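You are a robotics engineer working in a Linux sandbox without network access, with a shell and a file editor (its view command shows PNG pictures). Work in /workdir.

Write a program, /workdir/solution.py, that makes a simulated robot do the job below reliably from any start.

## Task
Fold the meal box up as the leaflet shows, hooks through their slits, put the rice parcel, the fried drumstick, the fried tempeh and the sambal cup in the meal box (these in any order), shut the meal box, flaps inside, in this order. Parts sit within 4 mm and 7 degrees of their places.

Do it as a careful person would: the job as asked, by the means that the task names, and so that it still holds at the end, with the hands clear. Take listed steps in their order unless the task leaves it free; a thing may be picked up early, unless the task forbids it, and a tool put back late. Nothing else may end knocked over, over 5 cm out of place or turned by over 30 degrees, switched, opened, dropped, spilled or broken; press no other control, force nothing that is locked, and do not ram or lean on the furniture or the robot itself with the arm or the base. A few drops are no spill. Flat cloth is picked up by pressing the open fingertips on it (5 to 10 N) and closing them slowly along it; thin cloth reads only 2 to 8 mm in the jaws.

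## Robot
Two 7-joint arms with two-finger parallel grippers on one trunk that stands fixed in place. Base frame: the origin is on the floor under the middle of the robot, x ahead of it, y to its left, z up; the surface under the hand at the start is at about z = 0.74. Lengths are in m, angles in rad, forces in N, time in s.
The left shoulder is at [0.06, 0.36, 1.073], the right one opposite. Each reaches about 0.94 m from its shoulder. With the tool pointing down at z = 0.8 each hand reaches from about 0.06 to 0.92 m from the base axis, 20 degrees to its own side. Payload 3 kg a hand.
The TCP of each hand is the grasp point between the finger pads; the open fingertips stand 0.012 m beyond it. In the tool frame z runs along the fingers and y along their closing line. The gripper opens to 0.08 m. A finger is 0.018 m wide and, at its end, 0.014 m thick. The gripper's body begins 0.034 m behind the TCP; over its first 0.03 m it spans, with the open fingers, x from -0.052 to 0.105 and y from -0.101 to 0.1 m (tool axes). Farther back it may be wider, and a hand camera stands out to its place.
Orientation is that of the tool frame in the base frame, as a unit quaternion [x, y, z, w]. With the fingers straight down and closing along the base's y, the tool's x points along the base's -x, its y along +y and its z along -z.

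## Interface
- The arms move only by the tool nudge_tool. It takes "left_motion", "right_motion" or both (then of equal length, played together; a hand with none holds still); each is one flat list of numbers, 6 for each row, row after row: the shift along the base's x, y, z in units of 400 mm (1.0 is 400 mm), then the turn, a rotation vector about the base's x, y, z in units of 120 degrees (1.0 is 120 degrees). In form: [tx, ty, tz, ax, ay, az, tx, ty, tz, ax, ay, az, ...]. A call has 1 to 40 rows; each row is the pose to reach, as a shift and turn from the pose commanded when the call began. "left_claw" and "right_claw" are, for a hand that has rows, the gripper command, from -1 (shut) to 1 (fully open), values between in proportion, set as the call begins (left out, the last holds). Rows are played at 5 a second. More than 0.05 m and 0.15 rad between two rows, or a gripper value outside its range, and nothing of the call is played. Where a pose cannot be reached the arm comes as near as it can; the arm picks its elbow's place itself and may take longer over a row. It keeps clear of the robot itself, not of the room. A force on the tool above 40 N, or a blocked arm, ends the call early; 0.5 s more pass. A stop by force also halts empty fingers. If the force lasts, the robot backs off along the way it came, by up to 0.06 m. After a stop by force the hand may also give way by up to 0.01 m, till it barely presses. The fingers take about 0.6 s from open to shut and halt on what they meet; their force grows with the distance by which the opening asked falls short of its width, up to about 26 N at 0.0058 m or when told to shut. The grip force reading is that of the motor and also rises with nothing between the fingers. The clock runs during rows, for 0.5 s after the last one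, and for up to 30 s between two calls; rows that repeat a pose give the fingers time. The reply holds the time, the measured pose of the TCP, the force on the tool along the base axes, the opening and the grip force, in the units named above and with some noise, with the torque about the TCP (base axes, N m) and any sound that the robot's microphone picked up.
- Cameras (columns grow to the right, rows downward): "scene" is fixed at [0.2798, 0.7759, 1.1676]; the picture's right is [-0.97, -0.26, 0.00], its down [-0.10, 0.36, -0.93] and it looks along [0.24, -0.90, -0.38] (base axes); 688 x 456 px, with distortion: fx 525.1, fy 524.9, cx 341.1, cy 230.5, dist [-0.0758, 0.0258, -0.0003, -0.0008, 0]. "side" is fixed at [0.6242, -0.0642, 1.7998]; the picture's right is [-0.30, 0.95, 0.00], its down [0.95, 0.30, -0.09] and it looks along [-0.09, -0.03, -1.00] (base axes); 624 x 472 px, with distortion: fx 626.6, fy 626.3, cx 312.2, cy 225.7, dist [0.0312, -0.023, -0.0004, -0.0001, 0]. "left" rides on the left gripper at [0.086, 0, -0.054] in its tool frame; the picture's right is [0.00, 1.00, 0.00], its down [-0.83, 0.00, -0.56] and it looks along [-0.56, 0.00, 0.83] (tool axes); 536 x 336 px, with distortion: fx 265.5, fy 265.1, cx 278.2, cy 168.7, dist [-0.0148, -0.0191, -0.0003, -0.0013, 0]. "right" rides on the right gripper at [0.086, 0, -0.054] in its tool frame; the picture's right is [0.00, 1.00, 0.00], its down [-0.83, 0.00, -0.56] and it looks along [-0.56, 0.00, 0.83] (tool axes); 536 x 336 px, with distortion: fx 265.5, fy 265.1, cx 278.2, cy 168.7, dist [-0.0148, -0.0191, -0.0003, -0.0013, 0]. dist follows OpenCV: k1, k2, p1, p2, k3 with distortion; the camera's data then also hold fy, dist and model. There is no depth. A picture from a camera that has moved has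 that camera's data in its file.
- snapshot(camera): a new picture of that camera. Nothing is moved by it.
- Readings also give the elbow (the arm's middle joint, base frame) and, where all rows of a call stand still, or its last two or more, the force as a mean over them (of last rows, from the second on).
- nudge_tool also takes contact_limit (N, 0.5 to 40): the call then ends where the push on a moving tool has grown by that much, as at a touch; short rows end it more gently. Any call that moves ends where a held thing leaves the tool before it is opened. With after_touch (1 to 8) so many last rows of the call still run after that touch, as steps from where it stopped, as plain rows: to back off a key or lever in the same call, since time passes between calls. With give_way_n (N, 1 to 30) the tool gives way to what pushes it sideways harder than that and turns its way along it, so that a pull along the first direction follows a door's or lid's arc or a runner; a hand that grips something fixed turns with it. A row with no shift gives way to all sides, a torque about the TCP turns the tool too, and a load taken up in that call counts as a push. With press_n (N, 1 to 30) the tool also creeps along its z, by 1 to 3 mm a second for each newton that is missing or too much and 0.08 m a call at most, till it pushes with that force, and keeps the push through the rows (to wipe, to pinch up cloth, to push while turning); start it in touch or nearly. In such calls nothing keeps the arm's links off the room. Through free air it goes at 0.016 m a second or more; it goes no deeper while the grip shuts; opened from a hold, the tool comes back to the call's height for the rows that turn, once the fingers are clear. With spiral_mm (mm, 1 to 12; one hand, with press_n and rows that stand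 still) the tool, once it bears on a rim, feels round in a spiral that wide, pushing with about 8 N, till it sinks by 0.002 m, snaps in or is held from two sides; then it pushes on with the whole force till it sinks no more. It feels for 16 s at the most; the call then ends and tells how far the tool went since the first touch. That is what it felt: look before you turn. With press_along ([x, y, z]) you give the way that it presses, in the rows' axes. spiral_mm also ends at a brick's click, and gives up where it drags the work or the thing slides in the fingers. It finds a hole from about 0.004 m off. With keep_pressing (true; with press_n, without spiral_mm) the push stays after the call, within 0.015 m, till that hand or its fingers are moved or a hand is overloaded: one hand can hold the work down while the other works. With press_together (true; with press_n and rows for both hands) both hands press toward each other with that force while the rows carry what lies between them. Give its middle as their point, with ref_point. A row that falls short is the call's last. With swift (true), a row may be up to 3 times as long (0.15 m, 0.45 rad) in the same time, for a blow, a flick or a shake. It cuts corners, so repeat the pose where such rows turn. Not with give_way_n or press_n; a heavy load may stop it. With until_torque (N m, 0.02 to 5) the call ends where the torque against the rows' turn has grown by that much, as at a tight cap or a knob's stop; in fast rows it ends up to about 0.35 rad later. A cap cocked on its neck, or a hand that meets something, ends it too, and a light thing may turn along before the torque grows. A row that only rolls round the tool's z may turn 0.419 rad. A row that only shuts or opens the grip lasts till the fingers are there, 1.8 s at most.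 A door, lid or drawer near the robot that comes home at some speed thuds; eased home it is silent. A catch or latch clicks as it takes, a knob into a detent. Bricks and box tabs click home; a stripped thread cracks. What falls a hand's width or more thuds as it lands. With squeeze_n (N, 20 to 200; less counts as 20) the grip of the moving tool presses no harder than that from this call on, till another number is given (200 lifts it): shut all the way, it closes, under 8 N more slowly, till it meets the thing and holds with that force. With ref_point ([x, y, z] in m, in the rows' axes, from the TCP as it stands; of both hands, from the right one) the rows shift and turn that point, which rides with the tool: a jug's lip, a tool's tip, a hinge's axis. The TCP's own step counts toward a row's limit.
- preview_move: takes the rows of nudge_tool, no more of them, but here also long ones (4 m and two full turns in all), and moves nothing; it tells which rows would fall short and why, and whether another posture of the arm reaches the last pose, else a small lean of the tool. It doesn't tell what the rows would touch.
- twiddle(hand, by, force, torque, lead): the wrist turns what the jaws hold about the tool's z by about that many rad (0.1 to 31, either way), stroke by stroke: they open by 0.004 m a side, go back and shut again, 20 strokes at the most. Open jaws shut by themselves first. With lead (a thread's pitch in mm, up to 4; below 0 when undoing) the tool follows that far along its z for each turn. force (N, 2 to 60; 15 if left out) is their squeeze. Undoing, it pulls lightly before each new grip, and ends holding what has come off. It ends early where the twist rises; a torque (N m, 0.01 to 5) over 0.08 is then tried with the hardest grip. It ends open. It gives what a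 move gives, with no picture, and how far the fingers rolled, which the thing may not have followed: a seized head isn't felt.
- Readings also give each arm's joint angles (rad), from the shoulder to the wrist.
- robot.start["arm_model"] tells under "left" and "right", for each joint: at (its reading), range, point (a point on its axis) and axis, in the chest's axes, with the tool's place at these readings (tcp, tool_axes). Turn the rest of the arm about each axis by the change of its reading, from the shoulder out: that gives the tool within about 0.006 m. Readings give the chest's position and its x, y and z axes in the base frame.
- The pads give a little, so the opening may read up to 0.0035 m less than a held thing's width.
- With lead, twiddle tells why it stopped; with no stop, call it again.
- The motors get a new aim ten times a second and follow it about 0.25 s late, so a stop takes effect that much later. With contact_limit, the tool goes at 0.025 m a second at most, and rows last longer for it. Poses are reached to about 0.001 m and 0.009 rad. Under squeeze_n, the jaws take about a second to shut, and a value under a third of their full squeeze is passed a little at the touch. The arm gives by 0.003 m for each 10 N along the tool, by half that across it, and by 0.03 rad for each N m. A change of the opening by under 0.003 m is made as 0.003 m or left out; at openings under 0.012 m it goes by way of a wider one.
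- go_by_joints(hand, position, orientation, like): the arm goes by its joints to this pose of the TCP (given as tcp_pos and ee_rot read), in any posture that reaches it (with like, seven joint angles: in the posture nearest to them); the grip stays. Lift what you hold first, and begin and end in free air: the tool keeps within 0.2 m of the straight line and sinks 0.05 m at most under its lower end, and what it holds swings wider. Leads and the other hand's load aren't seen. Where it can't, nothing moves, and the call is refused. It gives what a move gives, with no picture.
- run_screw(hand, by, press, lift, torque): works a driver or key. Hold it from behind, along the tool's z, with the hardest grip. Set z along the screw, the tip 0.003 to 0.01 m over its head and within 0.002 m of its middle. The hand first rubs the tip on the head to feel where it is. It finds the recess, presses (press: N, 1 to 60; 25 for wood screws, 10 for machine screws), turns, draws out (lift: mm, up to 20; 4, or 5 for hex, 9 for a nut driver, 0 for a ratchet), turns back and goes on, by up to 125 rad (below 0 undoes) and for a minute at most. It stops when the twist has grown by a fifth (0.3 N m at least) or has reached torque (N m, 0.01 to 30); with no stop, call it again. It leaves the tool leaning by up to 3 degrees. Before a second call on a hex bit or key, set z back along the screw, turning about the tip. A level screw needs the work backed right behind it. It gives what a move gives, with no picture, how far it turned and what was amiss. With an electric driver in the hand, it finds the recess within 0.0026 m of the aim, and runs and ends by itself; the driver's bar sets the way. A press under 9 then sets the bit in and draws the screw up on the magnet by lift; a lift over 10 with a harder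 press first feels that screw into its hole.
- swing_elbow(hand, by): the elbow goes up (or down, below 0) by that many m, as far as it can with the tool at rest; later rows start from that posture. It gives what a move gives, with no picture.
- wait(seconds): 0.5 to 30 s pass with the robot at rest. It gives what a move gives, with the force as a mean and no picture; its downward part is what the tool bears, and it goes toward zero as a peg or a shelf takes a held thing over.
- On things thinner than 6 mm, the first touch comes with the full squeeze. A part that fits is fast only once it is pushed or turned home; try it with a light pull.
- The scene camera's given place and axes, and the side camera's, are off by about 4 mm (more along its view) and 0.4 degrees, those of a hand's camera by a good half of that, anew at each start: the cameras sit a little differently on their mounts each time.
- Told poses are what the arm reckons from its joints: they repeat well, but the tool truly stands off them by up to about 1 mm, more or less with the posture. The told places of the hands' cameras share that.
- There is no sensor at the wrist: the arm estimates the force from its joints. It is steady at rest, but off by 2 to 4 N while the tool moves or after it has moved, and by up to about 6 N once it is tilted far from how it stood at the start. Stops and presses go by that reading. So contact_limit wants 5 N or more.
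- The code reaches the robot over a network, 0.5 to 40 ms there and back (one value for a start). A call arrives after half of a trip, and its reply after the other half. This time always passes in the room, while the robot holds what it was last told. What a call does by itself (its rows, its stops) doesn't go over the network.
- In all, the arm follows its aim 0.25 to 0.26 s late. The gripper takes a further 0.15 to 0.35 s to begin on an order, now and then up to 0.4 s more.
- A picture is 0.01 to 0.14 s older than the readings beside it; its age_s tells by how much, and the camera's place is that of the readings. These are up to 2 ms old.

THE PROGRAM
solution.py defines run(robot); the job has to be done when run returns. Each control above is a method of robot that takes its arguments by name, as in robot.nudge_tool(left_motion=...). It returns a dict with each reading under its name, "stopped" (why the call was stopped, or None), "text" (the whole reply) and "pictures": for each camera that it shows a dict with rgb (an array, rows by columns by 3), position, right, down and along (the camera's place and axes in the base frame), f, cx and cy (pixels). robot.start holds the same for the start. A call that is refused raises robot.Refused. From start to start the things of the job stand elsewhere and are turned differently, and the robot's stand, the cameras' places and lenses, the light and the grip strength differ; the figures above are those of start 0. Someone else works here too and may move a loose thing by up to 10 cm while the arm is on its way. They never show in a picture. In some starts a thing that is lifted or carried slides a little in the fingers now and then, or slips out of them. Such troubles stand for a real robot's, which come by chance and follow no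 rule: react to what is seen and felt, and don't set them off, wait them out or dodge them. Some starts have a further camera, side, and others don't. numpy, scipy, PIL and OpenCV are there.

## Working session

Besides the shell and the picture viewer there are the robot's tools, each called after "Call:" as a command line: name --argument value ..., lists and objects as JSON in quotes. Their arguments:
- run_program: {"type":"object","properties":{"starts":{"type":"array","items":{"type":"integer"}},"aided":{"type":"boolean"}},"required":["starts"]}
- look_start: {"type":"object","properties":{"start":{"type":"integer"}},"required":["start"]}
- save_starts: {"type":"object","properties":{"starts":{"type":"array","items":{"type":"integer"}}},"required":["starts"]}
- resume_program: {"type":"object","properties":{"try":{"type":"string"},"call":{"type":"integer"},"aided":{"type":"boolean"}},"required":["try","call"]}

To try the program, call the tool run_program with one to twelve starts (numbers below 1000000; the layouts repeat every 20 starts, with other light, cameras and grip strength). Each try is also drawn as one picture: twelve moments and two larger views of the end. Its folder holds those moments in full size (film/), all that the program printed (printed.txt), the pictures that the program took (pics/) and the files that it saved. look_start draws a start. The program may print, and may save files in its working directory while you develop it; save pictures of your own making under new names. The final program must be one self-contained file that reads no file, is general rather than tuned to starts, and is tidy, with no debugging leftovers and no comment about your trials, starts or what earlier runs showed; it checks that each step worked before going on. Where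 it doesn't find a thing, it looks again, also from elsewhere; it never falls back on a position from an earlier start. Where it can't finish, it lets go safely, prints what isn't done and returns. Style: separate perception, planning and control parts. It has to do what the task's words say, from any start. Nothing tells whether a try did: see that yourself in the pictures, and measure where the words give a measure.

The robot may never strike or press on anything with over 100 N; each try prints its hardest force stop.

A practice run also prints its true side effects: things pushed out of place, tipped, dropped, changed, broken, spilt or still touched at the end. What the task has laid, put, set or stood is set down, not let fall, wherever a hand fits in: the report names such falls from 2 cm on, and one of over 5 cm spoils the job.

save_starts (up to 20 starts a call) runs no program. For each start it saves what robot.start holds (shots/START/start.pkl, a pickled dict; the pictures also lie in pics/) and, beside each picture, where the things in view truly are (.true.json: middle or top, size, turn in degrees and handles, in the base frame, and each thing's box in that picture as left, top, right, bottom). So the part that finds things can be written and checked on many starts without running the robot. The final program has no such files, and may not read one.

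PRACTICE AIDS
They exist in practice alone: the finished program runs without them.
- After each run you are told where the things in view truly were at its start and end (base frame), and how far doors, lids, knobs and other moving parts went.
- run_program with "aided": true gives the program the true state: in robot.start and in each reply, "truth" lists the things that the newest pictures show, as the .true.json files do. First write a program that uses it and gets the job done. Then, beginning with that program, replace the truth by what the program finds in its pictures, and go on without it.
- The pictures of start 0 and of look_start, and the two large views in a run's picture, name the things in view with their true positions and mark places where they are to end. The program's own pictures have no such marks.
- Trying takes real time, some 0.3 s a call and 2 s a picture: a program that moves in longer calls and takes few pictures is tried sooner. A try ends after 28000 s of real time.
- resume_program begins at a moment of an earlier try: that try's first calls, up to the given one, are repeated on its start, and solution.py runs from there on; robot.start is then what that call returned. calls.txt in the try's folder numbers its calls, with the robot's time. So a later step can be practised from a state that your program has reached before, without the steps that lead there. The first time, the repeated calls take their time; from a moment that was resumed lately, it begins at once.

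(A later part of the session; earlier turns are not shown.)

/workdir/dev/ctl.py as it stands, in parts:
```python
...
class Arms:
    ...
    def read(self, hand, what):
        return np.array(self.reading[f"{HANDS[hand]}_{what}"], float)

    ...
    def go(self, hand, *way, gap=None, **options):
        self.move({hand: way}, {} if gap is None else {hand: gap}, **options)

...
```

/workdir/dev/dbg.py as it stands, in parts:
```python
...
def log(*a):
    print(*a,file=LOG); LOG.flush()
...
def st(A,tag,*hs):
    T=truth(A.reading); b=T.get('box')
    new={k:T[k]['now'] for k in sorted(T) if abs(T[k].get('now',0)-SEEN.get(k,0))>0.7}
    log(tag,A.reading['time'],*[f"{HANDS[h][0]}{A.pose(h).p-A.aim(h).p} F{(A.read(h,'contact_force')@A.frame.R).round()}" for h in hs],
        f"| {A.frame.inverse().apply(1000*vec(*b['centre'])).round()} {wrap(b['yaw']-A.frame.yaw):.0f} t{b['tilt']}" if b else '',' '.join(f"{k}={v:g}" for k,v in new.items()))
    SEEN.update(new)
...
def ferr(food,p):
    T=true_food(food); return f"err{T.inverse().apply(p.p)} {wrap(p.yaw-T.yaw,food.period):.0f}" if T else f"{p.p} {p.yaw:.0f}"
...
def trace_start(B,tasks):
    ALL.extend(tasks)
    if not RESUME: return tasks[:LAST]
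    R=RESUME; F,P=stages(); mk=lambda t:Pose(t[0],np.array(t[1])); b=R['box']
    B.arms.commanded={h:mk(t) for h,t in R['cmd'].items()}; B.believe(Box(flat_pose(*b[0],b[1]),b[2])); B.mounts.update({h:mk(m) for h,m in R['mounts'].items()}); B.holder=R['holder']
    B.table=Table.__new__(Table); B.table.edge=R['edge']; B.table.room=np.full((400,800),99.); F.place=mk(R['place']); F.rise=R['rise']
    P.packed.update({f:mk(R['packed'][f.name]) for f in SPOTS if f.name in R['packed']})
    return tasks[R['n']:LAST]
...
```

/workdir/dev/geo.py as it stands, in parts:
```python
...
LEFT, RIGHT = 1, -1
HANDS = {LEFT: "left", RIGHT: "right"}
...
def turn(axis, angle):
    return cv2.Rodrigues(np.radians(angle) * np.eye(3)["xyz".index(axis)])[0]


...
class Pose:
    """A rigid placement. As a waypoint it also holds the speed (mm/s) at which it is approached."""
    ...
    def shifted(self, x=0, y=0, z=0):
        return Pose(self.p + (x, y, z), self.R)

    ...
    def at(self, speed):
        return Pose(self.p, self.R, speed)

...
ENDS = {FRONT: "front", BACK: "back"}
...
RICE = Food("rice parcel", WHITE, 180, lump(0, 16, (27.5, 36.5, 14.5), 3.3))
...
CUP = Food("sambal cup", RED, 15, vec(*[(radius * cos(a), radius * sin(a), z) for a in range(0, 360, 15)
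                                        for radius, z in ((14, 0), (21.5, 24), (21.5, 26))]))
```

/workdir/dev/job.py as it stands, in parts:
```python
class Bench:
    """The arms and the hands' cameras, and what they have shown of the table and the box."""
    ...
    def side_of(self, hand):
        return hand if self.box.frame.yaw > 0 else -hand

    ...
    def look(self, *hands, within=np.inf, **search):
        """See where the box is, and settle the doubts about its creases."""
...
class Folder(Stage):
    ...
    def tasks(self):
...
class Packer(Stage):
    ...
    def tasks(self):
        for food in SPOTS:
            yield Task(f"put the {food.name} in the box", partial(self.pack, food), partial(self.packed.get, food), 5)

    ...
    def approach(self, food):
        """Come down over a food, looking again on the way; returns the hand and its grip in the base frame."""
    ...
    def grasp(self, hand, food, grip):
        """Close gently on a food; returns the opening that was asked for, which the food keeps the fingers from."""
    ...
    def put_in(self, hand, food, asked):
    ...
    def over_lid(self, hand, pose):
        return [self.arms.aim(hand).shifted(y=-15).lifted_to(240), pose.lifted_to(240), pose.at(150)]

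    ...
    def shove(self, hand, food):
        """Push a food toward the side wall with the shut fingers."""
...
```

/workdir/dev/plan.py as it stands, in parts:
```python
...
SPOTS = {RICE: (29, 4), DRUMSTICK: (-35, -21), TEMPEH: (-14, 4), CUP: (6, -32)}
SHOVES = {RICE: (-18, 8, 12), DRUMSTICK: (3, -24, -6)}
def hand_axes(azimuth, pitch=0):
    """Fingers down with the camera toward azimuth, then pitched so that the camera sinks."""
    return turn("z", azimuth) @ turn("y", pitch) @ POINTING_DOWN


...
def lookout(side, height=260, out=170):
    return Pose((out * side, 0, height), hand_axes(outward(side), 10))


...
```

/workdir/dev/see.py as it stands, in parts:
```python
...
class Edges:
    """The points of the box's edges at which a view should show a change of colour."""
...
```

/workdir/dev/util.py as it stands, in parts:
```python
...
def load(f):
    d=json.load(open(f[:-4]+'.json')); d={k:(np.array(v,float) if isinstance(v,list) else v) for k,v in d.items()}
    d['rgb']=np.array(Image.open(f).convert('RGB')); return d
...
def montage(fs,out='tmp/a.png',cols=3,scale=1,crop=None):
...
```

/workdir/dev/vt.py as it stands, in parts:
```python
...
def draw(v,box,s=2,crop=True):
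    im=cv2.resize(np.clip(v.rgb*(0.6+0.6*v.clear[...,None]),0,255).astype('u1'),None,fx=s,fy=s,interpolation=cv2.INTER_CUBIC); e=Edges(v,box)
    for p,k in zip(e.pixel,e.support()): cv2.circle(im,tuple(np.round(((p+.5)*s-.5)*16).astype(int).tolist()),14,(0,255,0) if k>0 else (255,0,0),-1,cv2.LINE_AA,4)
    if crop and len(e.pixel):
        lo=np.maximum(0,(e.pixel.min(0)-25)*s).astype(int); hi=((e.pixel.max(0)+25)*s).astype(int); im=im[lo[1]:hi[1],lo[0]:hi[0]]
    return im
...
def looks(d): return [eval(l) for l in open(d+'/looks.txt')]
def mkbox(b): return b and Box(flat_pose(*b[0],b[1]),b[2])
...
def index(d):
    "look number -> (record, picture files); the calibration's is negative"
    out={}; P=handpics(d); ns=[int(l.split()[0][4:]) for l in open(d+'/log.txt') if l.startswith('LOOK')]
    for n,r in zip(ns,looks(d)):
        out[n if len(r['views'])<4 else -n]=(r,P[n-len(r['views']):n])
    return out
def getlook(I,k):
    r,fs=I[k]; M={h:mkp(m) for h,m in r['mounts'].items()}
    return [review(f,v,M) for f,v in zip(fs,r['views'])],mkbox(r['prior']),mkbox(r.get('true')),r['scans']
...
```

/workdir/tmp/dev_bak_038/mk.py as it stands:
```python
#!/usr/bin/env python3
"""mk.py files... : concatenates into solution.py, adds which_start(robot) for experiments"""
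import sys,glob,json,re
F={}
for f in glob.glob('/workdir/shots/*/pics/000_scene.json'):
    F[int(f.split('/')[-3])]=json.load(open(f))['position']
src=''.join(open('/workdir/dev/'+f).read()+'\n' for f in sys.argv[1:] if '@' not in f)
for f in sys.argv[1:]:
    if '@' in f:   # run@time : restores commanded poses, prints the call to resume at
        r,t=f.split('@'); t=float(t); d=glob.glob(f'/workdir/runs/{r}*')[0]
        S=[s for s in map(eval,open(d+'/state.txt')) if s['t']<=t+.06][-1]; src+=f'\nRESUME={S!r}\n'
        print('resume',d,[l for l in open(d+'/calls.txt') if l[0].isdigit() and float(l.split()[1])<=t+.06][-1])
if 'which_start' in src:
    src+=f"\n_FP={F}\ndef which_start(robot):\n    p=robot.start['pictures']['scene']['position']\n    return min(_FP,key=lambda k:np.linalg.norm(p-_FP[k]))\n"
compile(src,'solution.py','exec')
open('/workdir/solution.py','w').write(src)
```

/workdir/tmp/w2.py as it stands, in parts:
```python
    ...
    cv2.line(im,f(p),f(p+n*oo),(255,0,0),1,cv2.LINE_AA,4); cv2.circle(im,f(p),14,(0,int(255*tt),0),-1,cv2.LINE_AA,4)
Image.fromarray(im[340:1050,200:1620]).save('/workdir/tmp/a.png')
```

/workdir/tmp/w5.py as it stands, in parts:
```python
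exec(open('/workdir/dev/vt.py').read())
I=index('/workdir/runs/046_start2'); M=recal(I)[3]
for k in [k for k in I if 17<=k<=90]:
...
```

```bash
cd /workdir && dev/S 3
```

```text
13:31
# 047_start11
   0 goal 342 [ 467. -130.  740.]
   1    !! stopped in row 26 (right hand): the force on the tool passed its limit at 40 N (the readings are from after the stop); the commanded pose is now the m
   1 SETBACK a move was stopped in row 26 (right hand): the force on the tool passed its limit at 40 N (the readings are from after the stop); the commanded pose is now the me
   1    !! stopped in row 3 (right hand): the force on the tool passed its limit at 40 N (the readings are from after the stop); the commanded pose is now the me
   1 SETBACK a move was stopped in row 3 (right hand): the force on the tool passed its limit at 40 N (the readings are from after the stop); the commanded pose is now the mea
   1    !! stopped in row 6 (right hand): the force on the tool passed its limit at 40 N (the readings are from after the stop); the commanded pose is now the me
   1 SETBACK a move was stopped in row 6 (right hand): the force on the tool passed its limit at 40 N (the readings are from after the stop); the commanded pose is now the mea
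   1    !! stopped in row 6 (right hand): the force on the tool passed its limit at 40 N (the readings are from after the stop); the commanded pose is now the me
   1 SETBACK a move was stopped in row 6 (right hand): the force on the tool passed its limit at 40 N (the readings are from after the stop); the commanded pose is now the mea
   1    !! stopped in row 4 (right hand): the force on the tool passed its limit at 40 N (the readings are from after the stop); the commanded pose is now the me
   1 SETBACK a move was stopped in row 4 (right hand): the force on the tool passed its limit at 40 N (the readings are from after the stop); the commanded pose is now the mea
   1    !! stopped in row 6 (right hand): the force on the tool passed its limit at 40 N (the readings are from after the stop); the commanded pose is now the me
   1 SETBACK a move was stopped in row 6 (right hand): the force on the tool passed its limit at 40 N (the readings are from after the stop); the commanded pose is now the mea
   1    !! stopped in row 26 (right hand): the force on the tool passed its limit at 40 N (the readings are from after the stop); the commanded pose is now the m
   1 SETBACK a move was stopped in row 26 (right hand): the force on the tool passed its limit at 40 N (the readings are from after the stop); the commanded pose is now the me
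   1    !! stopped in row 3 (right hand): the force on the tool passed its limit at 40 N (the readings are from after the stop); the commanded pose is now the me
   1 SETBACK a move was stopped in row 3 (right hand): the force on the tool passed its limit at 40 N (the readings are from after the stop); the commanded pose is now the mea
   1    !! stopped in row 3 (right hand): the force on the tool passed its limit at 40 N (the readings are from after the stop); the commanded pose is now the me
   1 SETBACK a move was stopped in row 3 (right hand): the force on the tool passed its limit at 40 N (the readings are from after the stop); the commanded pose is now the mea
   1 END 190.4 LID=-0 RW=0 RWG=0.1 BW=-0 BRT=0.1 BRH=-0 FRT=0.1 FRH=-0 LW=0 FW=0.1 FLT=-0 FLH=-0
   worst [] amin (9, 0)
# 047_start2
   0 goal 442 [557.   0. 740.]
   21 SETBACK the box is not to be seen
   21 SETBACK the box is nowhere to be seen
   21 SETBACK the box is nowhere to be seen
   21 SETBACK the box is nowhere to be seen
   21 SETBACK the box is nowhere to be seen
   21 SETBACK the box is nowhere to be seen
   21 END 720.7 LID=-1.2 TF=-0 RW=91 RWG=33.4 BW=90.3 BRT=88.7 BRH=88.4 FRT=50.9 FRH=88.8 LW=91 LWG=34 FW=52 BLT=89 BLH=82.4 FLT=50.9 FLH=82
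   worst [(3.3, '49'), (2.9, '51'), (1.8, '63'), (1.8, '60')] amin (0.24, '65')
# 047_start9
   0 goal 340 [470.   0. 740.]
   11    !! left hand out of reach, approached as far as the arm can: row 6 (row 6: the arm would meet the other arm; short by 0.004 m and 0.0 rad)
   11 SHORT [(1, array([ 99.8, 185. ,  24. ]), array([116.6, 185.5,   5.7]), [0.319, 0.387, 0.391, 2.667, -0.888, 0.445, 0.003])]
   11 SETBACK an arm fell short of its pose
   11    !! left hand out of reach, approached as far as the arm can: row 1 (row 1: the arm would meet the other arm; short by 0.006 m and 0.0 rad)
   11 SHORT [(1, array([104.3, 184.6, 230. ]), array([115.9, 185.1,  12.1]), [0.278, 0.37, 0.438, 2.674, -0.881, 0.463, -0.005])]
   11 == 11 crease the left wing RETRY 265.9
   11    !! left hand out of reach, approached as far as the arm can: row 9 (row 9: the arm would meet the other arm; short by 0.027 m and 0.0 rad)
   11 SHORT [(1, array([125.6, 185. ,   5.9]), array([125.2, 185.5,  32.6]), [0.372, 0.258, 0.361, 2.735, -0.719, 0.443, -0.147])]
   11 SETBACK an arm fell short of its pose
   11    !! left hand out of reach, approached as far as the arm can: row 4 (row 4: the arm would meet the other arm; short by 0.005 m and 0.0 rad)
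   11 SHORT [(1, array([112.4, 185.6, 230. ]), array([114.1, 185.8,  75.9]), [-0.578, 0.442, 1.293, 2.705, -0.97, 0.78, 0.023])]
   11 == 11 crease the left wing RETRY 297.9
   11    !! left hand out of reach, approached as far as the arm can: row 7 (row 7: the arm would meet the other arm; short by 0.012 m and 0.0 rad)
   11 SHORT [(1, array([125.6, 185. ,   5.9]), array([125.5, 185.5,  73.4]), [0.766, 0.077, 0.04, 2.793, -0.389, 0.496, -0.398])]
   11 SETBACK an arm fell short of its pose
   11    !! left hand out of reach, approached as far as the arm can: row 2 (row 2: the arm would meet the other arm; short by 0.008 m and 0.0 rad)
   11 SHORT [(1, array([112.7, 185.8, 230. ]), array([120.9, 186.3,  90.7]), [0.771, 0.017, 0.056, 2.793, -0.339, 0.552, -0.433])]
   11 == 11 crease the left wing RETRY 324.4
   12    !! stopped in row 5 (left hand): the force on the tool passed its limit at 40 N (the readings are from after the stop); the commanded pose is now the mea
   12 SETBACK a move was stopped in row 5 (left hand): the force on the tool passed its limit at 40 N (the readings are from after the stop); the commanded pose is now the meas
   12 == 12 bend the back left tab RETRY 364.6
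   14 == 14 hook in the front right corner RETRY 434.8
   20 SETBACK the box is not to be seen
   20 == 20 put the fried tempeh in the box RETRY 658.2
   20 SETBACK the box is not to be seen
   20 == 20 put the fried tempeh in the box RETRY 687.9
   20 SETBACK the box is not to be seen
   20 == 20 put the fried tempeh in the box RETRY 714.0
   20 SETBACK the box is not to be seen
   20 == 20 put the fried tempeh in the box RETRY 740.7
   20 SETBACK the box is not to be seen
   20 END 779.0 LID=0.3 TF=-0 RW=92.8 RWG=31.3 BW=90.4 BRT=89.4 BRH=88.2 FRT=49.5 FRH=83.6 LW=90.8 LWG=29.6 FW=52.3 BLT=60.3 BLH=88.3 FLT=50.9 FLH=83.3
   worst [(2.8, '69'), (2.3, '60'), (2.2, '71'), (2.0, '76')] amin (0.27, '78')
```

```bash
cd /workdir && sed -i "s/|!! (?!heard: click)|/|!! (?!heard: click|stopped)|/; s/l\[:170\]/l[:130]/" dev/S; sed -n '/^== 13/,$p' runs/047_start2/log.txt | cut -c1-200 | head -90
```

```text
== 13 hook in the front left corner 306.1
caught up 0.4 aim 0.4 du -1.1 315.0 l[ 0.6 -2.9  1.2] F[-0. -7. -0.] | [-0. -0.  1.] 1 t0 FRH=88.9
caught up 0.4 aim -0.4 du -1.4 317.3 l[ 0.3 -2.6  0.3] F[-2. -7. -0.] | [-0. -0.  1.] 1 t0 
prised 320.3 l[ 0.6 -2.   1. ] F[-1. -5.  1.] | [-0. -0.  1.] 1 t0 FW=42.7
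   !! heard: click
deeper 0 327.1 l[ 0.3 -0.3 -0.4] F[ 2. -2. -1.] r[ 0.7 -1.5  8.3] F[-4.  3. 19.] | [-0. -0.  1.] 1 t0 FRT=88.1 FW=90.2
LOOK34 333.7 lr [565.2   1.2] 91.7 a0.74 err[0.2 0.8] -0.1 FRT=86/88 FW=90/90
== 14 hook in the front right corner 333.7
LOOK35 340.2 r [566.1   0.5] 91.7 a0.64 err[-0.5 -0.1] -0.0 
   !! heard: click
deeper 0 347.1 r[-1.4  0.1 -0.2] F[-3. -0. -2.] l[-0.7 -1.   8.7] F[ 2.  3. 22.] | [-0.  0.  1.] 0 t0 BRT=61 FLT=88.1
LOOK37 353.8 lr [565.8   1.2] 91.8 a0.75 err[0.2 0.2] -0.0 FRT=87/88 FW=90/90 FLT=85/88
== 15 hook in the back left corner 353.8
pinched 1.30 361.8 r[-0.5  0.3 -0.2] F[-4.  1. -2.] | [ 1. -0.  1.] 0 t0 LW=90.5
tipped 365.7 r[-0.3  0.2  1.3] F[-3. -1.  0.] | [ 2. 60. 60.] 0 t91 BW=90.5
   !! heard: click
deeper 0 369.4 l[ 1.  -0.7 -1. ] F[ 0. -0. -1.] r[-0.5  0.6  1.2] F[-3. -0.  4.] | [ 1. 60. 60.] 0 t91 BRT=88.8
LOOK39 383.1 lr [564.5   2.9] 92.3 a0.61 err[ 0.9 -0.5] 0.1 LID=2/0 BW=89/90 BRT=87/89
== 16 hook in the back right corner 383.1
pinched 0.90 388.9 l[ 0.4 -0.3 -0.3] F[-2. -1.  0.] | [-1. -0.  1.] -0 t0 
LOOK40 389.9 r [566.3   2.6] 91.9 a0.56 err[ 0.6 -1.3] -0.3 
   !! heard: click
deeper 0 393.9 r[-0.6 -0.1 -0.6] F[-5. -1. -0.] l[ 1.1 -0.4 -0.4] F[ 1.  1. -2.] | [0. 1. 1.] 0 t0 BLT=89.1
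LOOK42 401.4 lr [565.    2.1] 92.5 a0.65 err[0.1 0. ] 0.2 BRT=86/89 FRT=86/88 BLT=87/89 FLT=87/88
== 17 turn the box round 401.4
pinched 1.10 410.5 l[-0.4 -0.1 -0.4] F[ 1. -2.  0.] | [-1.  0.  2.] 1 t0 
LOOK44 424.1 lr [541.4   1.5] -89.8 a0.67 err[ 0.5 -1.6] 0.2 
== 18 put the rice parcel in the box 424.1
LOOK46 428.6 lr [544.4   2.5] -90.8 a0.68 err[-0.5  1.4] -0.8 
  food46 parcel err[629.3 480.    0. ] 19 0.50t 0.44t
  food46 parcel err[1.1 0.6 0. ] -0 0.85t 0.42
settled [1.03, -0.04, -0.76, 2.32, 0.2, 0.82, -1.44] -> [0.356, -0.035, -0.086, 2.321, 0.232, 0.824, -1.466] 435.8 l[-0.1 -0.3 -0.5] F[1. 1. 1.] r[ 0.1 -0.4 -0.7] F[ 1. -0. -1.] | [ 1. -1.  1.] 1 t0 
  food47 parcel err[-0.7 -0.6  0. ] 0 0.89t 0.38
  food48 parcel err[-0.3 -0.2  0. ] 1 0.87t 0.38
grasp 50.5 52.400000000000006 5.6
LOOK49 453.2 l [539.7   2.3] -91.1 a0.49 err[-0.3 -3.3] -1.1 
spot [29.  4. 26.] 0 held err[-0.7 -1.3 -0.5] 1
down -0.9 gap 52.4 458.3 r[ 0.3 -0.1 -0.9] F[ 2.  1. -2.] | [0. 3. 1.] 1 t0 
shoved 466.1 r[ 0.6 -0.4 -0.1] F[ 1. -0. -2.] | [0. 3. 1.] 1 t0 
LOOK51 471.0 rl [540.1   2.2] -90.7 a0.56 err[-0.2 -2.9] -0.7 
  food51 parcel
  stock parcel [51. 15.] 0 err[-1.8 -2.5  2. ] 2 t0;
== 19 put the fried drumstick in the box 471.0
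LOOK53 476.1 lr [544.3   2.4] -90.7 a0.66 err[-0.4  1.3] -0.7 
  food53 mstick err[-0.2 -1.2  0. ] 4 0.82t 0.50t
  food53 mstick
  food54 mstick err[-1.  -1.8  0. ] -0 0.90t 0.51t
  food55 mstick err[-1.5 -2.   0. ] -0 0.91t 0.48t
grasp 37.5 39.5 7.6
LOOK56 500.0 r [542.    0.9] -89.8 a0.61 err[ 1.1 -1. ] 0.2 FRT=86/51
spot [-35. -21.  26.] 0 held err[-0.1 -2.4  0.6] 0
down -0.5 gap 39.3 504.8 l[ 0.3  0.2 -0.5] F[ 1.  0. -0.] | [-1.  1.  1.] -0 t0 
shoved 512.4 l[ 0.  -0.1 -0.1] F[ 0. -0. -0.] | [-1.  1.  1.] -0 t0 
LOOK58 517.1 lr [541.7   2.1] -89.6 a0.51 err[-0.1 -1.3] 0.4 FRT=86/51
  food58 parcel err[ 1.  -1.3 -1. ] 1 0.68
  food58 mstick err[-1.2 -0.9 -1. ] -0 0.89
  stock parcel [48. 11.] 177 err[ 1.  -1.3 -1. ] 1 t0; mstick [-53.   5.] -18 err[-1.2 -0.9 -1. ] -0 t0;
== 20 put the fried tempeh in the box 517.1
LOOK60 524.1 lr [544.8   2.9] -91.0 a0.56 err[-0.9  1.8] -1.0 FRT=86/51
  food60 tempeh err[-2.8  3.5  0. ] -11 0.65t
  food60 tempeh
  food61 tempeh err[1.8 0.2 0. ] 1 0.89t
  food62 tempeh err[1.6 0.8 0. ] 0 0.95t
grasp 29.5 31.9 10.1
LOOK63 546.9 r [541.2   0.9] -89.4 a0.52 err[ 1.1 -1.8] 0.6 FRT=86/51
spot [-9.5 -3.5 26. ] -25 held err[-0.4  0.4 -0.2] -0
down -0.4 gap 31.9 551.7 l[ 0.6  0.3 -0.4] F[-0.  1. -1.] | [-1.  2.  1.] -1 t0 FLH=82 FW=52 LID=-1.2
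LOOK65 558.3 lr [542.5   2. ] -89.6 a0.24 err[-0.  -0.5] 0.4 FRT=86/51 FW=90/52
  food65 parcel err[ 2.   1.4 -1. ] -1 0.73
  food65 mstick err[-1.9 -0.9 -1. ] 0 0.90
  food65 tempeh err[ 1.3  0.8 -1. ] -0 0.94
  stock parcel [52.  9.] -177 err[ 2.   1.4 -1. ] -1 t0; mstick [-65.   6.] -7 err[-1.9 -0.9 -1. ] 0 t0; tempeh [-3.  7.] 154 err[ 1.3  0.8 -1. ] -0 t0;
== 21 put the sambal cup in the box 558.3
LOOK67 565.5 lr
SETBACK the box is not to be seen
LOOK69 573.9 lr
LOOK71 581.0 lr
LOOK73 590.0 lr
SETBACK the box is nowhere to be seen
LOOK75 603.1 lr
LOOK77 610.0 lr
LOOK79 617.9 lr
SETBACK the box is nowhere to be seen
LOOK81 631.3 lr
LOOK83 638.6 lr
LOOK85 647.8 lr
SETBACK the box is nowhere to be seen
LOOK87 661.9 lr
LOOK89 669.3 lr
LOOK91 678.5 lr
```

```bash
cd /workdir && cat > tmp/show.py <<'E'
exec(open('/workdir/dev/vt.py').read())
d=glob.glob('/workdir/runs/'+sys.argv[1]+'*')[0]; I=index(d); ims=[]; s=float(sys.argv[2]); cols=int(sys.argv[3])
for a in sys.argv[4:]:
    k=int(a.rstrip('lr+')); V,B,T,S=getlook(I,k); F=mkbox(I[k][0]['box']) or B
    for v in V:
        if a.rstrip('+')[-1].isdigit() or HANDS[v.hand][0] in a:
            if '+' in a: im=draw(v,F,s)
            else:
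                px=Edges(v,F,True).pixel; lo=np.maximum(0,px.min(0)-20).astype(int); hi=(px.max(0)+20).astype(int)
                im=cv2.resize((255*(np.clip(v.rgb,0,255)/255)**.65).astype('u1')[lo[1]:hi[1],lo[0]:hi[0]],None,fx=s,fy=s,interpolation=cv2.INTER_CUBIC)
            im=im.copy(); cv2.putText(im,f'{k}{HANDS[v.hand][0]}',(3,14),0,0.5,(255,255,0),1); ims.append(im)
montage(ims,'/workdir/tmp/a.png',cols=cols)
E
python3 tmp/show.py 047_start2 2 4 44r 46r 49 53r 56 60r 63 65r
```

```text
(no output)
```

View /workdir/tmp/a.png

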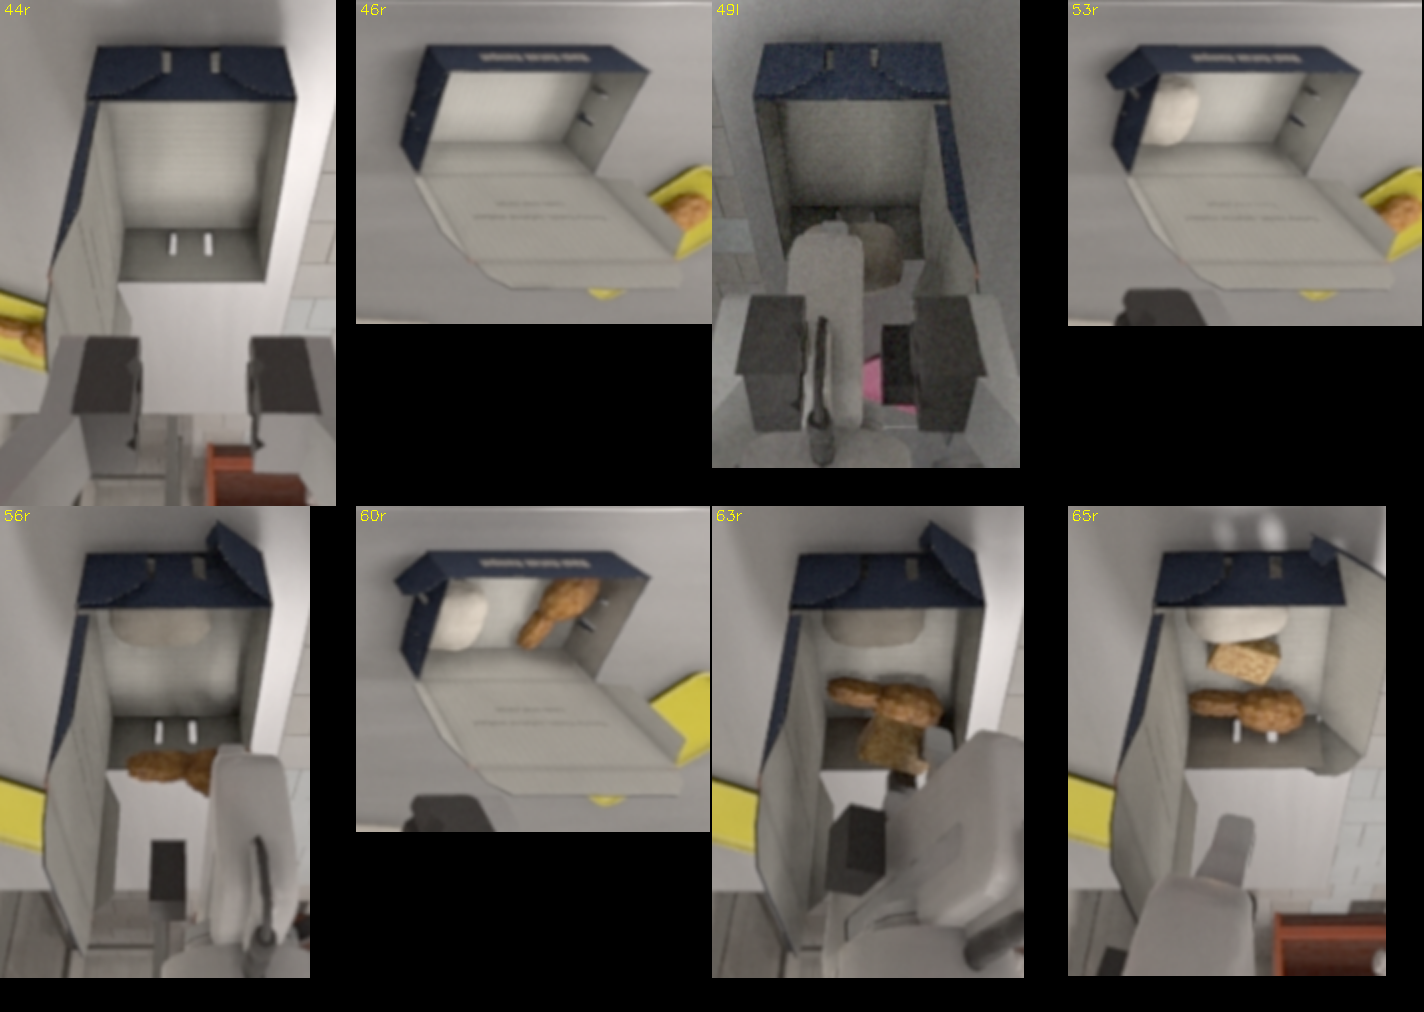

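```bash
cd /workdir
cat > dev/x8.py <<'E'
def setup(robot):
    B = Bench(robot); S=[s(B) for s in (Folder, Packer, Closer)]
    trace_start(B, [t for s in S for t in s.tasks()]); return B,B.arms,*S
def run(robot):
    B,A,F,P,C=setup(robot)
    def tabs(tag,h):
        log('##',tag); A.go(h,*P.over_lid(h,lookout(B.side_of(h))),gap=80)
        B.doubts={("tab", s, e): (35, 90) for s in HANDS for e in ENDS}; B.look(*HANDS)
    tabs('start',RIGHT)
    h,g=P.approach(RICE); a=P.grasp(h,RICE,g); sh=SHOVES.pop(RICE); P.put_in(h,RICE,a); SHOVES[RICE]=sh
    tabs('put',h)
    start=Pose((-18,12,29),hand_axes(-90,10))
    A.go(h,*P.over_lid(h,start.shifted(z=57)),gap=0); A.go(h,start.shifted(z=20).at(80))
    for z in (12,6,3,0): A.go(h,start.shifted(z=z).at(25)); st(A,f'z{z}',h)
    A.go(h,start.shifted(z=57).at(80))
    tabs('dip',h)
    A.go(h,*P.over_lid(h,start.shifted(z=57)),gap=0); P.shove(h,RICE)
    tabs('shove',h); log(ferr(RICE,B.box.frame))
    h,g=P.approach(CUP); a=P.grasp(h,CUP,g); SPOTS[CUP]=(-25,-5); P.put_in(h,CUP,a)
    cup=P.packed[CUP]; at=lambda y:Pose((cup.p[0],y,27),hand_axes(-90,5))
    A.go(h,at(-42).shifted(z=55),gap=0); A.go(h,at(-42).at(50))
    for y in (-30,-20,-10,0,5): A.go(h,at(y).at(15)); log(y,ferr(CUP,B.box.frame),TR['sambal cup'].get('tilt'))
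    A.go(h,at(0),at(0).shifted(z=55).at(80))
    tabs('cup',h)
    h=LEFT; at=lambda x:Pose((x,-17,27),hand_axes(-90))
    A.go(h,*P.over_lid(h,at(-52)),gap=0)
    for x in range(-56,-68,-1): A.go(h,at(x).at(10)); st(A,f'x{x}',h)
    A.go(h,at(-52))
    tabs('hook',h)
E
python3 dev/mk.py x8.py 047_start2@18; python3 - <<'E'
import json,glob
S={}
for f in glob.glob('/workdir/shots/*/pics/000_s*.true.json'):
    for t in json.load(open(f))['things']:
        if t['name'].split()[0] in('rice','fried','sambal'): S.setdefault(t['name'],set()).add(tuple(t['size']))
print(S)
E
```

```text
resume /workdir/runs/047_start2 223 424.1 s wait

{'rice parcel': {(0.056, 0.075, 0.032)}, 'fried drumstick': {(0.042, 0.103, 0.03)}, 'fried tempeh': {(0.05, 0.034, 0.018)}, 'sambal cup': {(0.043, 0.043, 0.026)}}
```

Call:
resume_program --try "047_start2" --call 223 --aided true

```text
start 2: the program ran to its end; ended at 573 s after 102 calls; force stops 0; side effects: none; picture: runs/048_start2/film.png
truly, at the start (base frame, m): meal box middle [0.573, -0.093, 0.741], turned -97.0 degrees; rice parcel middle [0.581, -0.472, 0.76], turned 44.0 degrees; meal box inside top [0.573, -0.093, 0.741], turned -97.0 degrees; fried drumstick middle [0.711, 0.249, 0.759], turned 64.0 degrees; fried tempeh middle [0.797, 0.216, 0.753], turned 50.0 degrees; sambal cup middle [0.652, -0.536, 0.757], turned 48.0 degrees; meal box back right hook middle [0.632, -0.237, 0.741], turned to 0.0 degrees (shut 90.0, open 0.0); meal box right wall middle [0.558, -0.21, 0.741], turned to 0.0 degrees (shut 90.0, open 0.0); meal box back right corner tab middle [0.644, -0.212, 0.741], turned to 0.0 degrees (shut 90.0, open 0.0); pink tray middle [0.611, -0.499, 0.746], turned 48.0 degrees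; meal box front right hook middle [0.481, -0.218, 0.741], turned to 0.0 degrees (shut 90.0, open 0.0); meal box left wall middle [0.588, 0.023, 0.741], turned to 0.0 degrees (shut 90.0, open 0.0); meal box front left hook middle [0.515, 0.051, 0.741], turned to 0.0 degrees (shut 90.0, open 0.0); meal box back left hook middle [0.666, 0.031, 0.741], turned to 0.0 degrees (shut 90.0, open 0.0); meal box front left corner tab middle [0.503, 0.026, 0.741], turned to 0.0 degrees (shut 90.0, open 0.0); meal box front right corner tab middle [0.475, -0.19, 0.741], turned to 0.0 degrees (shut 90.0, open 0.0)
truly, at the end (base frame, m): meal box middle [0.542, 0.006, 0.741], turned -90.0 degrees; rice parcel middle [0.551, -0.042, 0.757], turned 83.0 degrees; meal box inside top [0.542, 0.006, 0.741], turned -90.0 degrees; fried drumstick middle [0.711, 0.249, 0.759], turned 64.0 degrees; fried tempeh middle [0.797, 0.216, 0.753], turned 50.0 degrees; sambal cup middle [0.576, 0.031, 0.754], turned 44.0 degrees; meal box left lid wing middle [0.594, 0.1, 0.855], turned to 34.7 degrees (shut 90.0, open 0.0); meal box right lid wing middle [0.594, -0.088, 0.855], turned to 33.4 degrees (shut 90.0, open 0.0); meal box tuck flap middle [0.599, 0.006, 0.926], turned to -0.0 degrees (shut 90.0, open 0.0); meal box lid middle [0.6, 0.006, 0.856], turned to 0.3 degrees (shut 90.0, open 0.0); meal box front left hook middle [0.501, 0.118, 0.776], turned to 82.4 degrees (shut 90.0, open 0.0); meal box front right hook middle [0.499, -0.105, 0.776], turned to 88.8 degrees (shut 90.0, open 0.0); meal box left wall middle [0.543, 0.094, 0.77], turned to 91.0 degrees (shut 90.0, open 0.0); meal box right wall middle [0.542, -0.082, 0.77], turned to 91.0 degrees (shut 90.0, open 0.0); meal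 box front left corner tab middle [0.479, 0.108, 0.771], turned to 51.0 degrees (shut 90.0, open 0.0); meal box front right corner tab middle [0.478, -0.095, 0.771], turned to 50.9 degrees (shut 90.0, open 0.0)
truly, parts that move: meal box back right hook turns from 90 (shut) to 0 (open) degrees: 0 at the start, -0.2 to 172 on the way, 88.4 at the end; meal box right wall turns from 90 (shut) to 0 (open) degrees: 0 at the start, 0 to 168.3 on the way, 91 at the end; meal box back right corner tab turns from 90 (shut) to 0 (open) degrees: 0 at the start, -0.1 to 123.2 on the way, 88.7 at the end; meal box front right hook turns from 90 (shut) to 0 (open) degrees: 0 at the start, -0.2 to 172 on the way, 88.8 at the end; meal box left wall turns from 90 (shut) to 0 (open) degrees: 0 at the start, 0 to 167.9 on the way, 91 at the end; meal box front left hook turns from 90 (shut) to 0 (open) degrees: 0 at the start, -0.1 to 172 on the way, 82.4 at the end; meal box back left hook turns from 90 (shut) to 0 (open) degrees: 0 at the start, -0.3 to 172 on the way, 82.4 at the end; meal box front left corner tab turns from 90 (shut) to 0 (open) degrees: 0 at the start, -0.1 to 88.1 on the way, 51 at the end
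```

```bash
cd /workdir && dev/L | grep -v -E '^  food|^settled' | cut -c1-170
```

```text
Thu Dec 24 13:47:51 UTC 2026
== /workdir/runs/048_start2
## start
LOOK2 427.2 lr [541.5   1.5] -89.8 a0.70 err[ 0.5 -1.5] 0.2 BRT=88/89 FRT=88/88 BLT=86/89 FLT=85/88
LOOK4 432.2 lr [544.1   2.8] -90.6 a0.69 err[-0.8  1.1] -0.6 
grasp 50.5 52.400000000000006 5.2
LOOK7 455.6 l [539.9   2.3] -91.1 a0.54 err[-0.3 -3.1] -1.1 
spot [29.  4. 26.] 0 held err[-1.  -0.6  0.5] 0
down 0.6 gap 52.4 461.3 r[-0.2 -0.3  0.6] F[ 1.  1. -2.] | [0. 3. 1.] 1 t0 BRH=88.4 BRT=88.7 FRH=88.8 FRT=87.8 RW=91
## put
LOOK9 468.9 lr [541.7   1.6] -89.7 a0.66 err[ 0.4 -1.3] 0.3 BRT=87/89 FRT=88/88 BLT=87/89 FLT=85/88
z12 475.6 r[ 0.3 -0.7  0.1] F[ 1. -1. -1.] | [-0.  1.  1.] -0 t0 
z6 476.6 r[-0.6 -0.9  0.1] F[ 2. -1. -1.] | [-0.  1.  1.] -0 t0 
z3 477.3 r[-0.6 -0.5  0.9] F[ 2. -1. -1.] | [-0.  1.  1.] -0 t0 
z0 478.1 r[-0.8 -0.4  0.2] F[ 1. -0. -1.] | [-0.  1.  1.] -0 t0 
## dip
LOOK11 484.1 lr [541.7   1.7] -89.7 a0.66 err[ 0.3 -1.3] 0.3 BRT=88/89 FRT=88/88 BLT=87/89 FLT=86/88
shoved 493.5 r[ 0.  -0.6  0. ] F[ 1. -0. -2.] | [-0.  1.  1.] -0 t0 
## shove
LOOK13 499.8 lr [541.6   1.5] -89.8 a0.65 err[ 0.5 -1.4] 0.2 BRT=88/89 FRT=52/51 BLT=87/89 FLT=86/88
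err[45.9 16.1 -1. ] 7
LOOK15 504.7 lr [544.6   2.7] -90.8 a0.63 err[-0.7  1.6] -0.8 
grasp 38.5 42.0 14.4
LOOK18 526.1 l [540.5   2.9] -90.7 a0.46 err[-0.9 -2.5] -0.7 
spot [-25.  -5.  26.] 0 held err[-0.2 -1.4  2.4] -2
down 1.0 gap 41.6 531.1 r[ 0.4 -0.5  1. ] F[1. 1. 0.] | [1. 3. 1.] 1 t0 
-30 err[-17.8 -17.7  -1. ] 0 0
-20 err[-25.2 -10.3  -1. ] -1 0
-10 err[-32.2  -3.8  -1. ] 0 0
0 err[-38.7   3.8  -1. ] 0 0
5 err[-42.2   8.   -1. ] -1 0
## cup
LOOK20 549.9 lr [543.1   1.6] -90.0 a0.48 err[0.4 0.1] 0.0 BRT=88/89 FRT=89/51 FW=90/52 BLT=85/89 FLT=48/51
x-56 557.6 l[-0.6 -0.6  0.1] F[ 0. -1.  0.] | [-0. -0.  1.] -0 t0 FLH=82.4 FLT=51 FW=52
x-57 558.3 l[-0.5 -0.7  0.1] F[ 0. -0.  0.] | [-0. -0.  1.] -0 t0 
x-58 559.0 l[-0.7 -0.9  0.2] F[-1. -0.  0.] | [-0. -0.  1.] -0 t0 
x-59 559.8 l[-0.7  0.1  0.3] F[-0. -0.  0.] | [-0. -0.  1.] -0 t0 
x-60 560.5 l[-0.7  0.   0.3] F[ 1.  0. -1.] | [-0. -0.  1.] -0 t0 
x-61 561.2 l[-0.7 -0.3  0.3] F[ 0.  0. -1.] | [-0. -0.  1.] -0 t0 
x-62 562.0 l[-0.7 -0.5  0.3] F[-1.  0. -1.] | [-0. -0.  1.] -0 t0 
x-63 562.7 l[-0.7 -0.6  0.5] F[ 1.  0. -1.] | [-1. -0.  1.] -0 t0 
x-64 563.4 l[ 0.2 -0.5  0.5] F[ 1.  0. -1.] | [-1. -0.  1.] -0 t0 
x-65 564.2 l[-0.2  0.2  0.6] F[ 0.  1. -0.] | [-2. -0.  1.] -0 t0 
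x-66 564.9 l[-0.3  0.   0.5] F[ 0.  0. -1.] | [-3. -1.  1.] -0 t0 
x-67 565.6 l[-0.1 -0.4  0.4] F[ 0.  0. -1.] | [-4. -1.  1.] -0 t0 
## hook
LOOK22 572.6 lr [542.6   5.6] -90.5 a0.55 err[0.4 0.6] -0.0 BRT=89/89 FRT=89/51 FW=90/52 BLT=87/89 FLT=46/51
```

```bash
cd /workdir && python3 - <<'E'
s=open('dev/x8.py').read()
s=s[:s.index("    tabs('start'")]+'''    h,g=P.approach(RICE); a=P.grasp(h,RICE,g); sh=SHOVES.pop(RICE); P.put_in(h,RICE,a); SHOVES[RICE]=sh
    start=Pose((-18,12,33),hand_axes(-90,8))
    A.go(h,start.shifted(z=57),gap=0); A.go(h,start.at(50),start.shifted(26).at(20)); A.go(h,start.shifted(22),start.shifted(22,0,57).at(80))
    tabs('shove',h); log(ferr(RICE,B.box.frame))
    h,g=P.approach(CUP); a=P.grasp(h,CUP,g); SPOTS[CUP]=(-25,-5); P.put_in(h,CUP,a)
    cup=P.packed[CUP]; at=lambda y:Pose((cup.p[0],y,33),hand_axes(-90,5))
    A.go(h,at(-42).shifted(z=55),gap=14); A.go(h,at(-42).at(50))
    for y in (-30,-20,-10,0,9): A.go(h,at(y).at(15)); log(y,ferr(CUP,B.box.frame),TR['sambal cup'].get('tilt'))
    A.go(h,at(0),at(0).shifted(z=55).at(80))
    tabs('cup',h)
    h=LEFT
    for y in (-17,):
      at=lambda x:Pose((x,y,30),hand_axes(-90,0)@turn('x',0))
      at=lambda x:Pose((x,y,30),hand_axes(-90-35,0))
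      A.go(h,*P.over_lid(h,at(-52)),gap=0)
      for x in range(-60,-70,-1): A.go(h,at(x).at(10)); st(A,f'x{x}',h)
      A.go(h,at(-52))
      tabs('hook',h)
    # the top of a side wall pushed outward
    h=RIGHT; at=lambda x:Pose((x,0,62),hand_axes(-90,0))
    A.go(h,*P.over_lid(h,at(60)),gap=0)
    for x in range(68,78,1): A.go(h,at(x).at(10)); st(A,f'x{x}',h)
    A.go(h,at(60)); tabs('wall',h)
'''
open('dev/x8.py','w').write(s)
E
python3 dev/mk.py x8.py 047_start2@18; sed -n '/^== 13/,/^== 20/p' runs/047_start9/log.txt | grep -v -E '^  food|^settled' | cut -c1-170
```

```text
resume /workdir/runs/047_start2 223 424.1 s wait

== 13 hook in the front left corner 384.0
caught up 0.5 aim 0.5 du -1.3 392.9 l[ 0.7 -2.7  1.4] F[ 2. -7. -1.] | [ 0. -0.  1.] 1 t0 FRH=88.2
caught up 0.5 aim -0.3 du -1.0 395.2 l[ 0.4 -3.   0.9] F[ 1. -5. -0.] | [ 0. -0.  1.] 1 t0 
prised 398.1 l[ 0.3 -1.7  1.6] F[ 2. -3.  1.] | [ 0. -0.  1.] 1 t0 FW=43.5
   !! heard: click
deeper 0 404.9 l[ 0.5 -0.2  0. ] F[ 4. -2. -0.] r[ 1.1 -1.4  8.7] F[-1.  1. 26.] | [ 0. -0.  1.] 1 t0 FRT=88.8 FW=90.5
LOOK51 411.3 lr [481.1   1.7] 91.0 a0.75 err[-0.3 -0.1] -0.1 FRT=85/89 FW=88/90
== 14 hook in the front right corner 411.3
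LOOK52 417.6 r [481.3   0.5] 90.8 a0.78 err[-1.5 -0.2] -0.3 
deeper 0 424.7 r[-0.1  0.3 -0.3] F[-0. -2.  0.] l[-1.  -0.5  8.8] F[ 2.  6. 23.] | [1. 0. 1.] 0 t0 BRH=88.3 BRT=52.4 FW=40.3
deeper 1 425.4 r[ 0.4 -0.   0.1] F[-1. -2.  0.] l[-1.  -0.5  8.8] F[ 3.  6. 23.] | [1. 0. 1.] 0 t0 
deeper 2 426.2 r[ 0.5  0.1 -1.1] F[-1. -2.  0.] l[-1.  -0.5  8.8] F[ 2.  6. 23.] | [1. 0. 1.] 0 t0 
deeper 3 426.9 r[-0.5  0.  -0.9] F[-1. -2.  0.] l[-1.  -0.5  8.8] F[ 3.  5. 23.] | [1. 0. 1.] 0 t0 
deeper 4 427.6 r[ 0.1  0.1 -0.8] F[-1. -1.  0.] l[-1.  -0.5  8.8] F[ 3.  6. 23.] | [1. 0. 1.] 0 t0 
LOOK54 434.8 lr [480.7   1.5] 90.9 a0.79 err[-0.5  0.3] 0.2 FRT=46/49 FW=43/34 FLT=-3/0
== 14 hook in the front right corner RETRY 434.8
LOOK55 440.9 r [481.2   1.2] 90.9 a0.79 err[-0.8 -0.1] 0.2 
deeper 0 450.8 r[ 0.2 -0.1 -0.4] F[-3. -5. -0.] l[-0.8 -0.6  8.8] F[ 3.  4. 23.] | [1. 0. 1.] 0 t0 FLT=87.5 FRH=83 FRT=49.3 FW=90.5
deeper 1 451.5 r[-0.6 -0.  -0.4] F[-2. -4. -0.] l[-0.8 -0.6  8.8] F[ 3.  4. 24.] | [1. 0. 1.] 0 t0 
   !! heard: click
deeper 2 452.2 r[-1.2 -0.  -0.4] F[-3. -4. -0.] l[-0.8 -0.6  8.8] F[ 3.  4. 24.] | [1. 0. 1.] 0 t0 
LOOK57 458.6 lr [481.1   1.6] 91.0 a0.79 err[-0.4 -0.1] 0.3 FW=91/90 FLT=86/88
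== 15 hook in the back left corner 458.6
pinched 1.20 466.4 r[ 0.5 -0.1 -0.7] F[-1. -2.  0.] | [1. 0. 2.] 0 t1 
tipped 470.3 r[0.1 0.5 2.2] F[ 1. -4. 10.] | [ 1. 61. 60.] 1 t91 BW=90.6 LID=1.1
   !! heard: click
deeper 0 474.0 l[ 0.6  0.3 -0.4] F[ 4. -0.  0.] r[-0.1  0.3  2.2] F[-1. -3. 10.] | [ 0. 61. 60.] 1 t91 BRT=89.5 FRT=73.4
LOOK59 487.9 lr [480.    0.6] 91.2 a0.68 err[-1.4  0. ] 0.1 LID=2/0 BW=89/90 BRT=86/90
== 16 hook in the back right corner 487.9
pinched 0.80 493.7 l[-0.3 -0.  -0.5] F[ 1. -0.  1.] | [ 1. -0.  1.] -0 t0 FRT=49.7 LID=0.4
LOOK60 494.7 r [482.3   0.3] 90.9 a0.58 err[-1.8 -2.3] -0.2 
   !! heard: click
deeper 0 498.6 r[ 0.6 -0.4 -1.3] F[-0. -2.  0.] l[ 0.   0.1 -0.3] F[-0.  0. -0.] | [2. 2. 1.] 0 t0 BLT=87.7
LOOK62 508.2 lr [480.6   1.4] 91.3 a0.66 err[-0.6 -0.6] 0.2 BRT=85/89 FRT=47/50 BLT=86/88 FLT=86/88
== 17 turn the box round 508.2
pinched 1.20 517.1 l[-0.2  0.1 -0.1] F[ 0.  0. -0.] | [-0.  1.  4.] -0 t2 
LOOK64 533.0 lr [437.4  -0.1] -90.2 a0.72 err[ 1.1 -0.6] 0.2 BLT=86/60
== 18 put the rice parcel in the box 533.0
LOOK66 537.5 lr [437.7  -0.2] -90.5 a0.72 err[ 1.2 -0.2] -0.1 BLT=86/60
grasp 50.5 52.2 8.1
LOOK69 560.8 l [435.2   1.6] -92.1 a0.55 err[-0.5 -2.8] -1.6 BLT=86/60
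spot [29.  4. 26.] 0 held err[ 0.8 -2.4  1.6] 1
down 0.6 gap 52.2 565.6 r[0.4 0.6 0.6] F[-1.  1.  1.] | [0. 3. 1.] 2 t0 
shoved 573.2 r[0.1 0.3 0.6] F[-0.  1.  1.] | [0. 3. 1.] 2 t0 
LOOK71 578.0 rl [435.8   1.5] -91.6 a0.60 err[-0.4 -2.2] -1.1 BLT=86/60
  stock parcel [51. 15.] 0 err[ 2.8 -4.6  2. ] -4 t0;
== 19 put the fried drumstick in the box 578.0
LOOK73 583.0 lr [437.7  -0.3] -90.5 a0.72 err[ 1.3 -0.3] -0.1 BLT=86/60
grasp 37.5 39.199999999999996 10.5
LOOK76 608.1 r [438.6  -1. ] -90.8 a0.71 err[2.  0.6] -0.3 BLT=86/60
spot [-35. -21.  26.] 0 held err[-0.3 -2.   0.7] 0
down 0.4 gap 39.2 613.4 l[ 0.1 -0.1  0.4] F[ 0. -0.  0.] | [-2. -1.  1.] 1 t0 
shoved 621.1 l[ 0.6 -0.1  0.7] F[ 0. -0.  0.] | [-2. -1.  1.] 1 t0 FLT=50.9 FW=52.3
LOOK78 625.8 lr [437.9   0.6] -90.1 a0.27 err[ 0.4 -0.1] 0.3 FW=91/52 BLT=86/60 FLT=86/51
  stock parcel [46. 14.] -174 err[-1.9 -2.4 -1. ] 4 t0; mstick [-52.   6.] -16 err[-1. -0. -1.] 1 t0;
== 20 put the fried tempeh in the box 625.8
```

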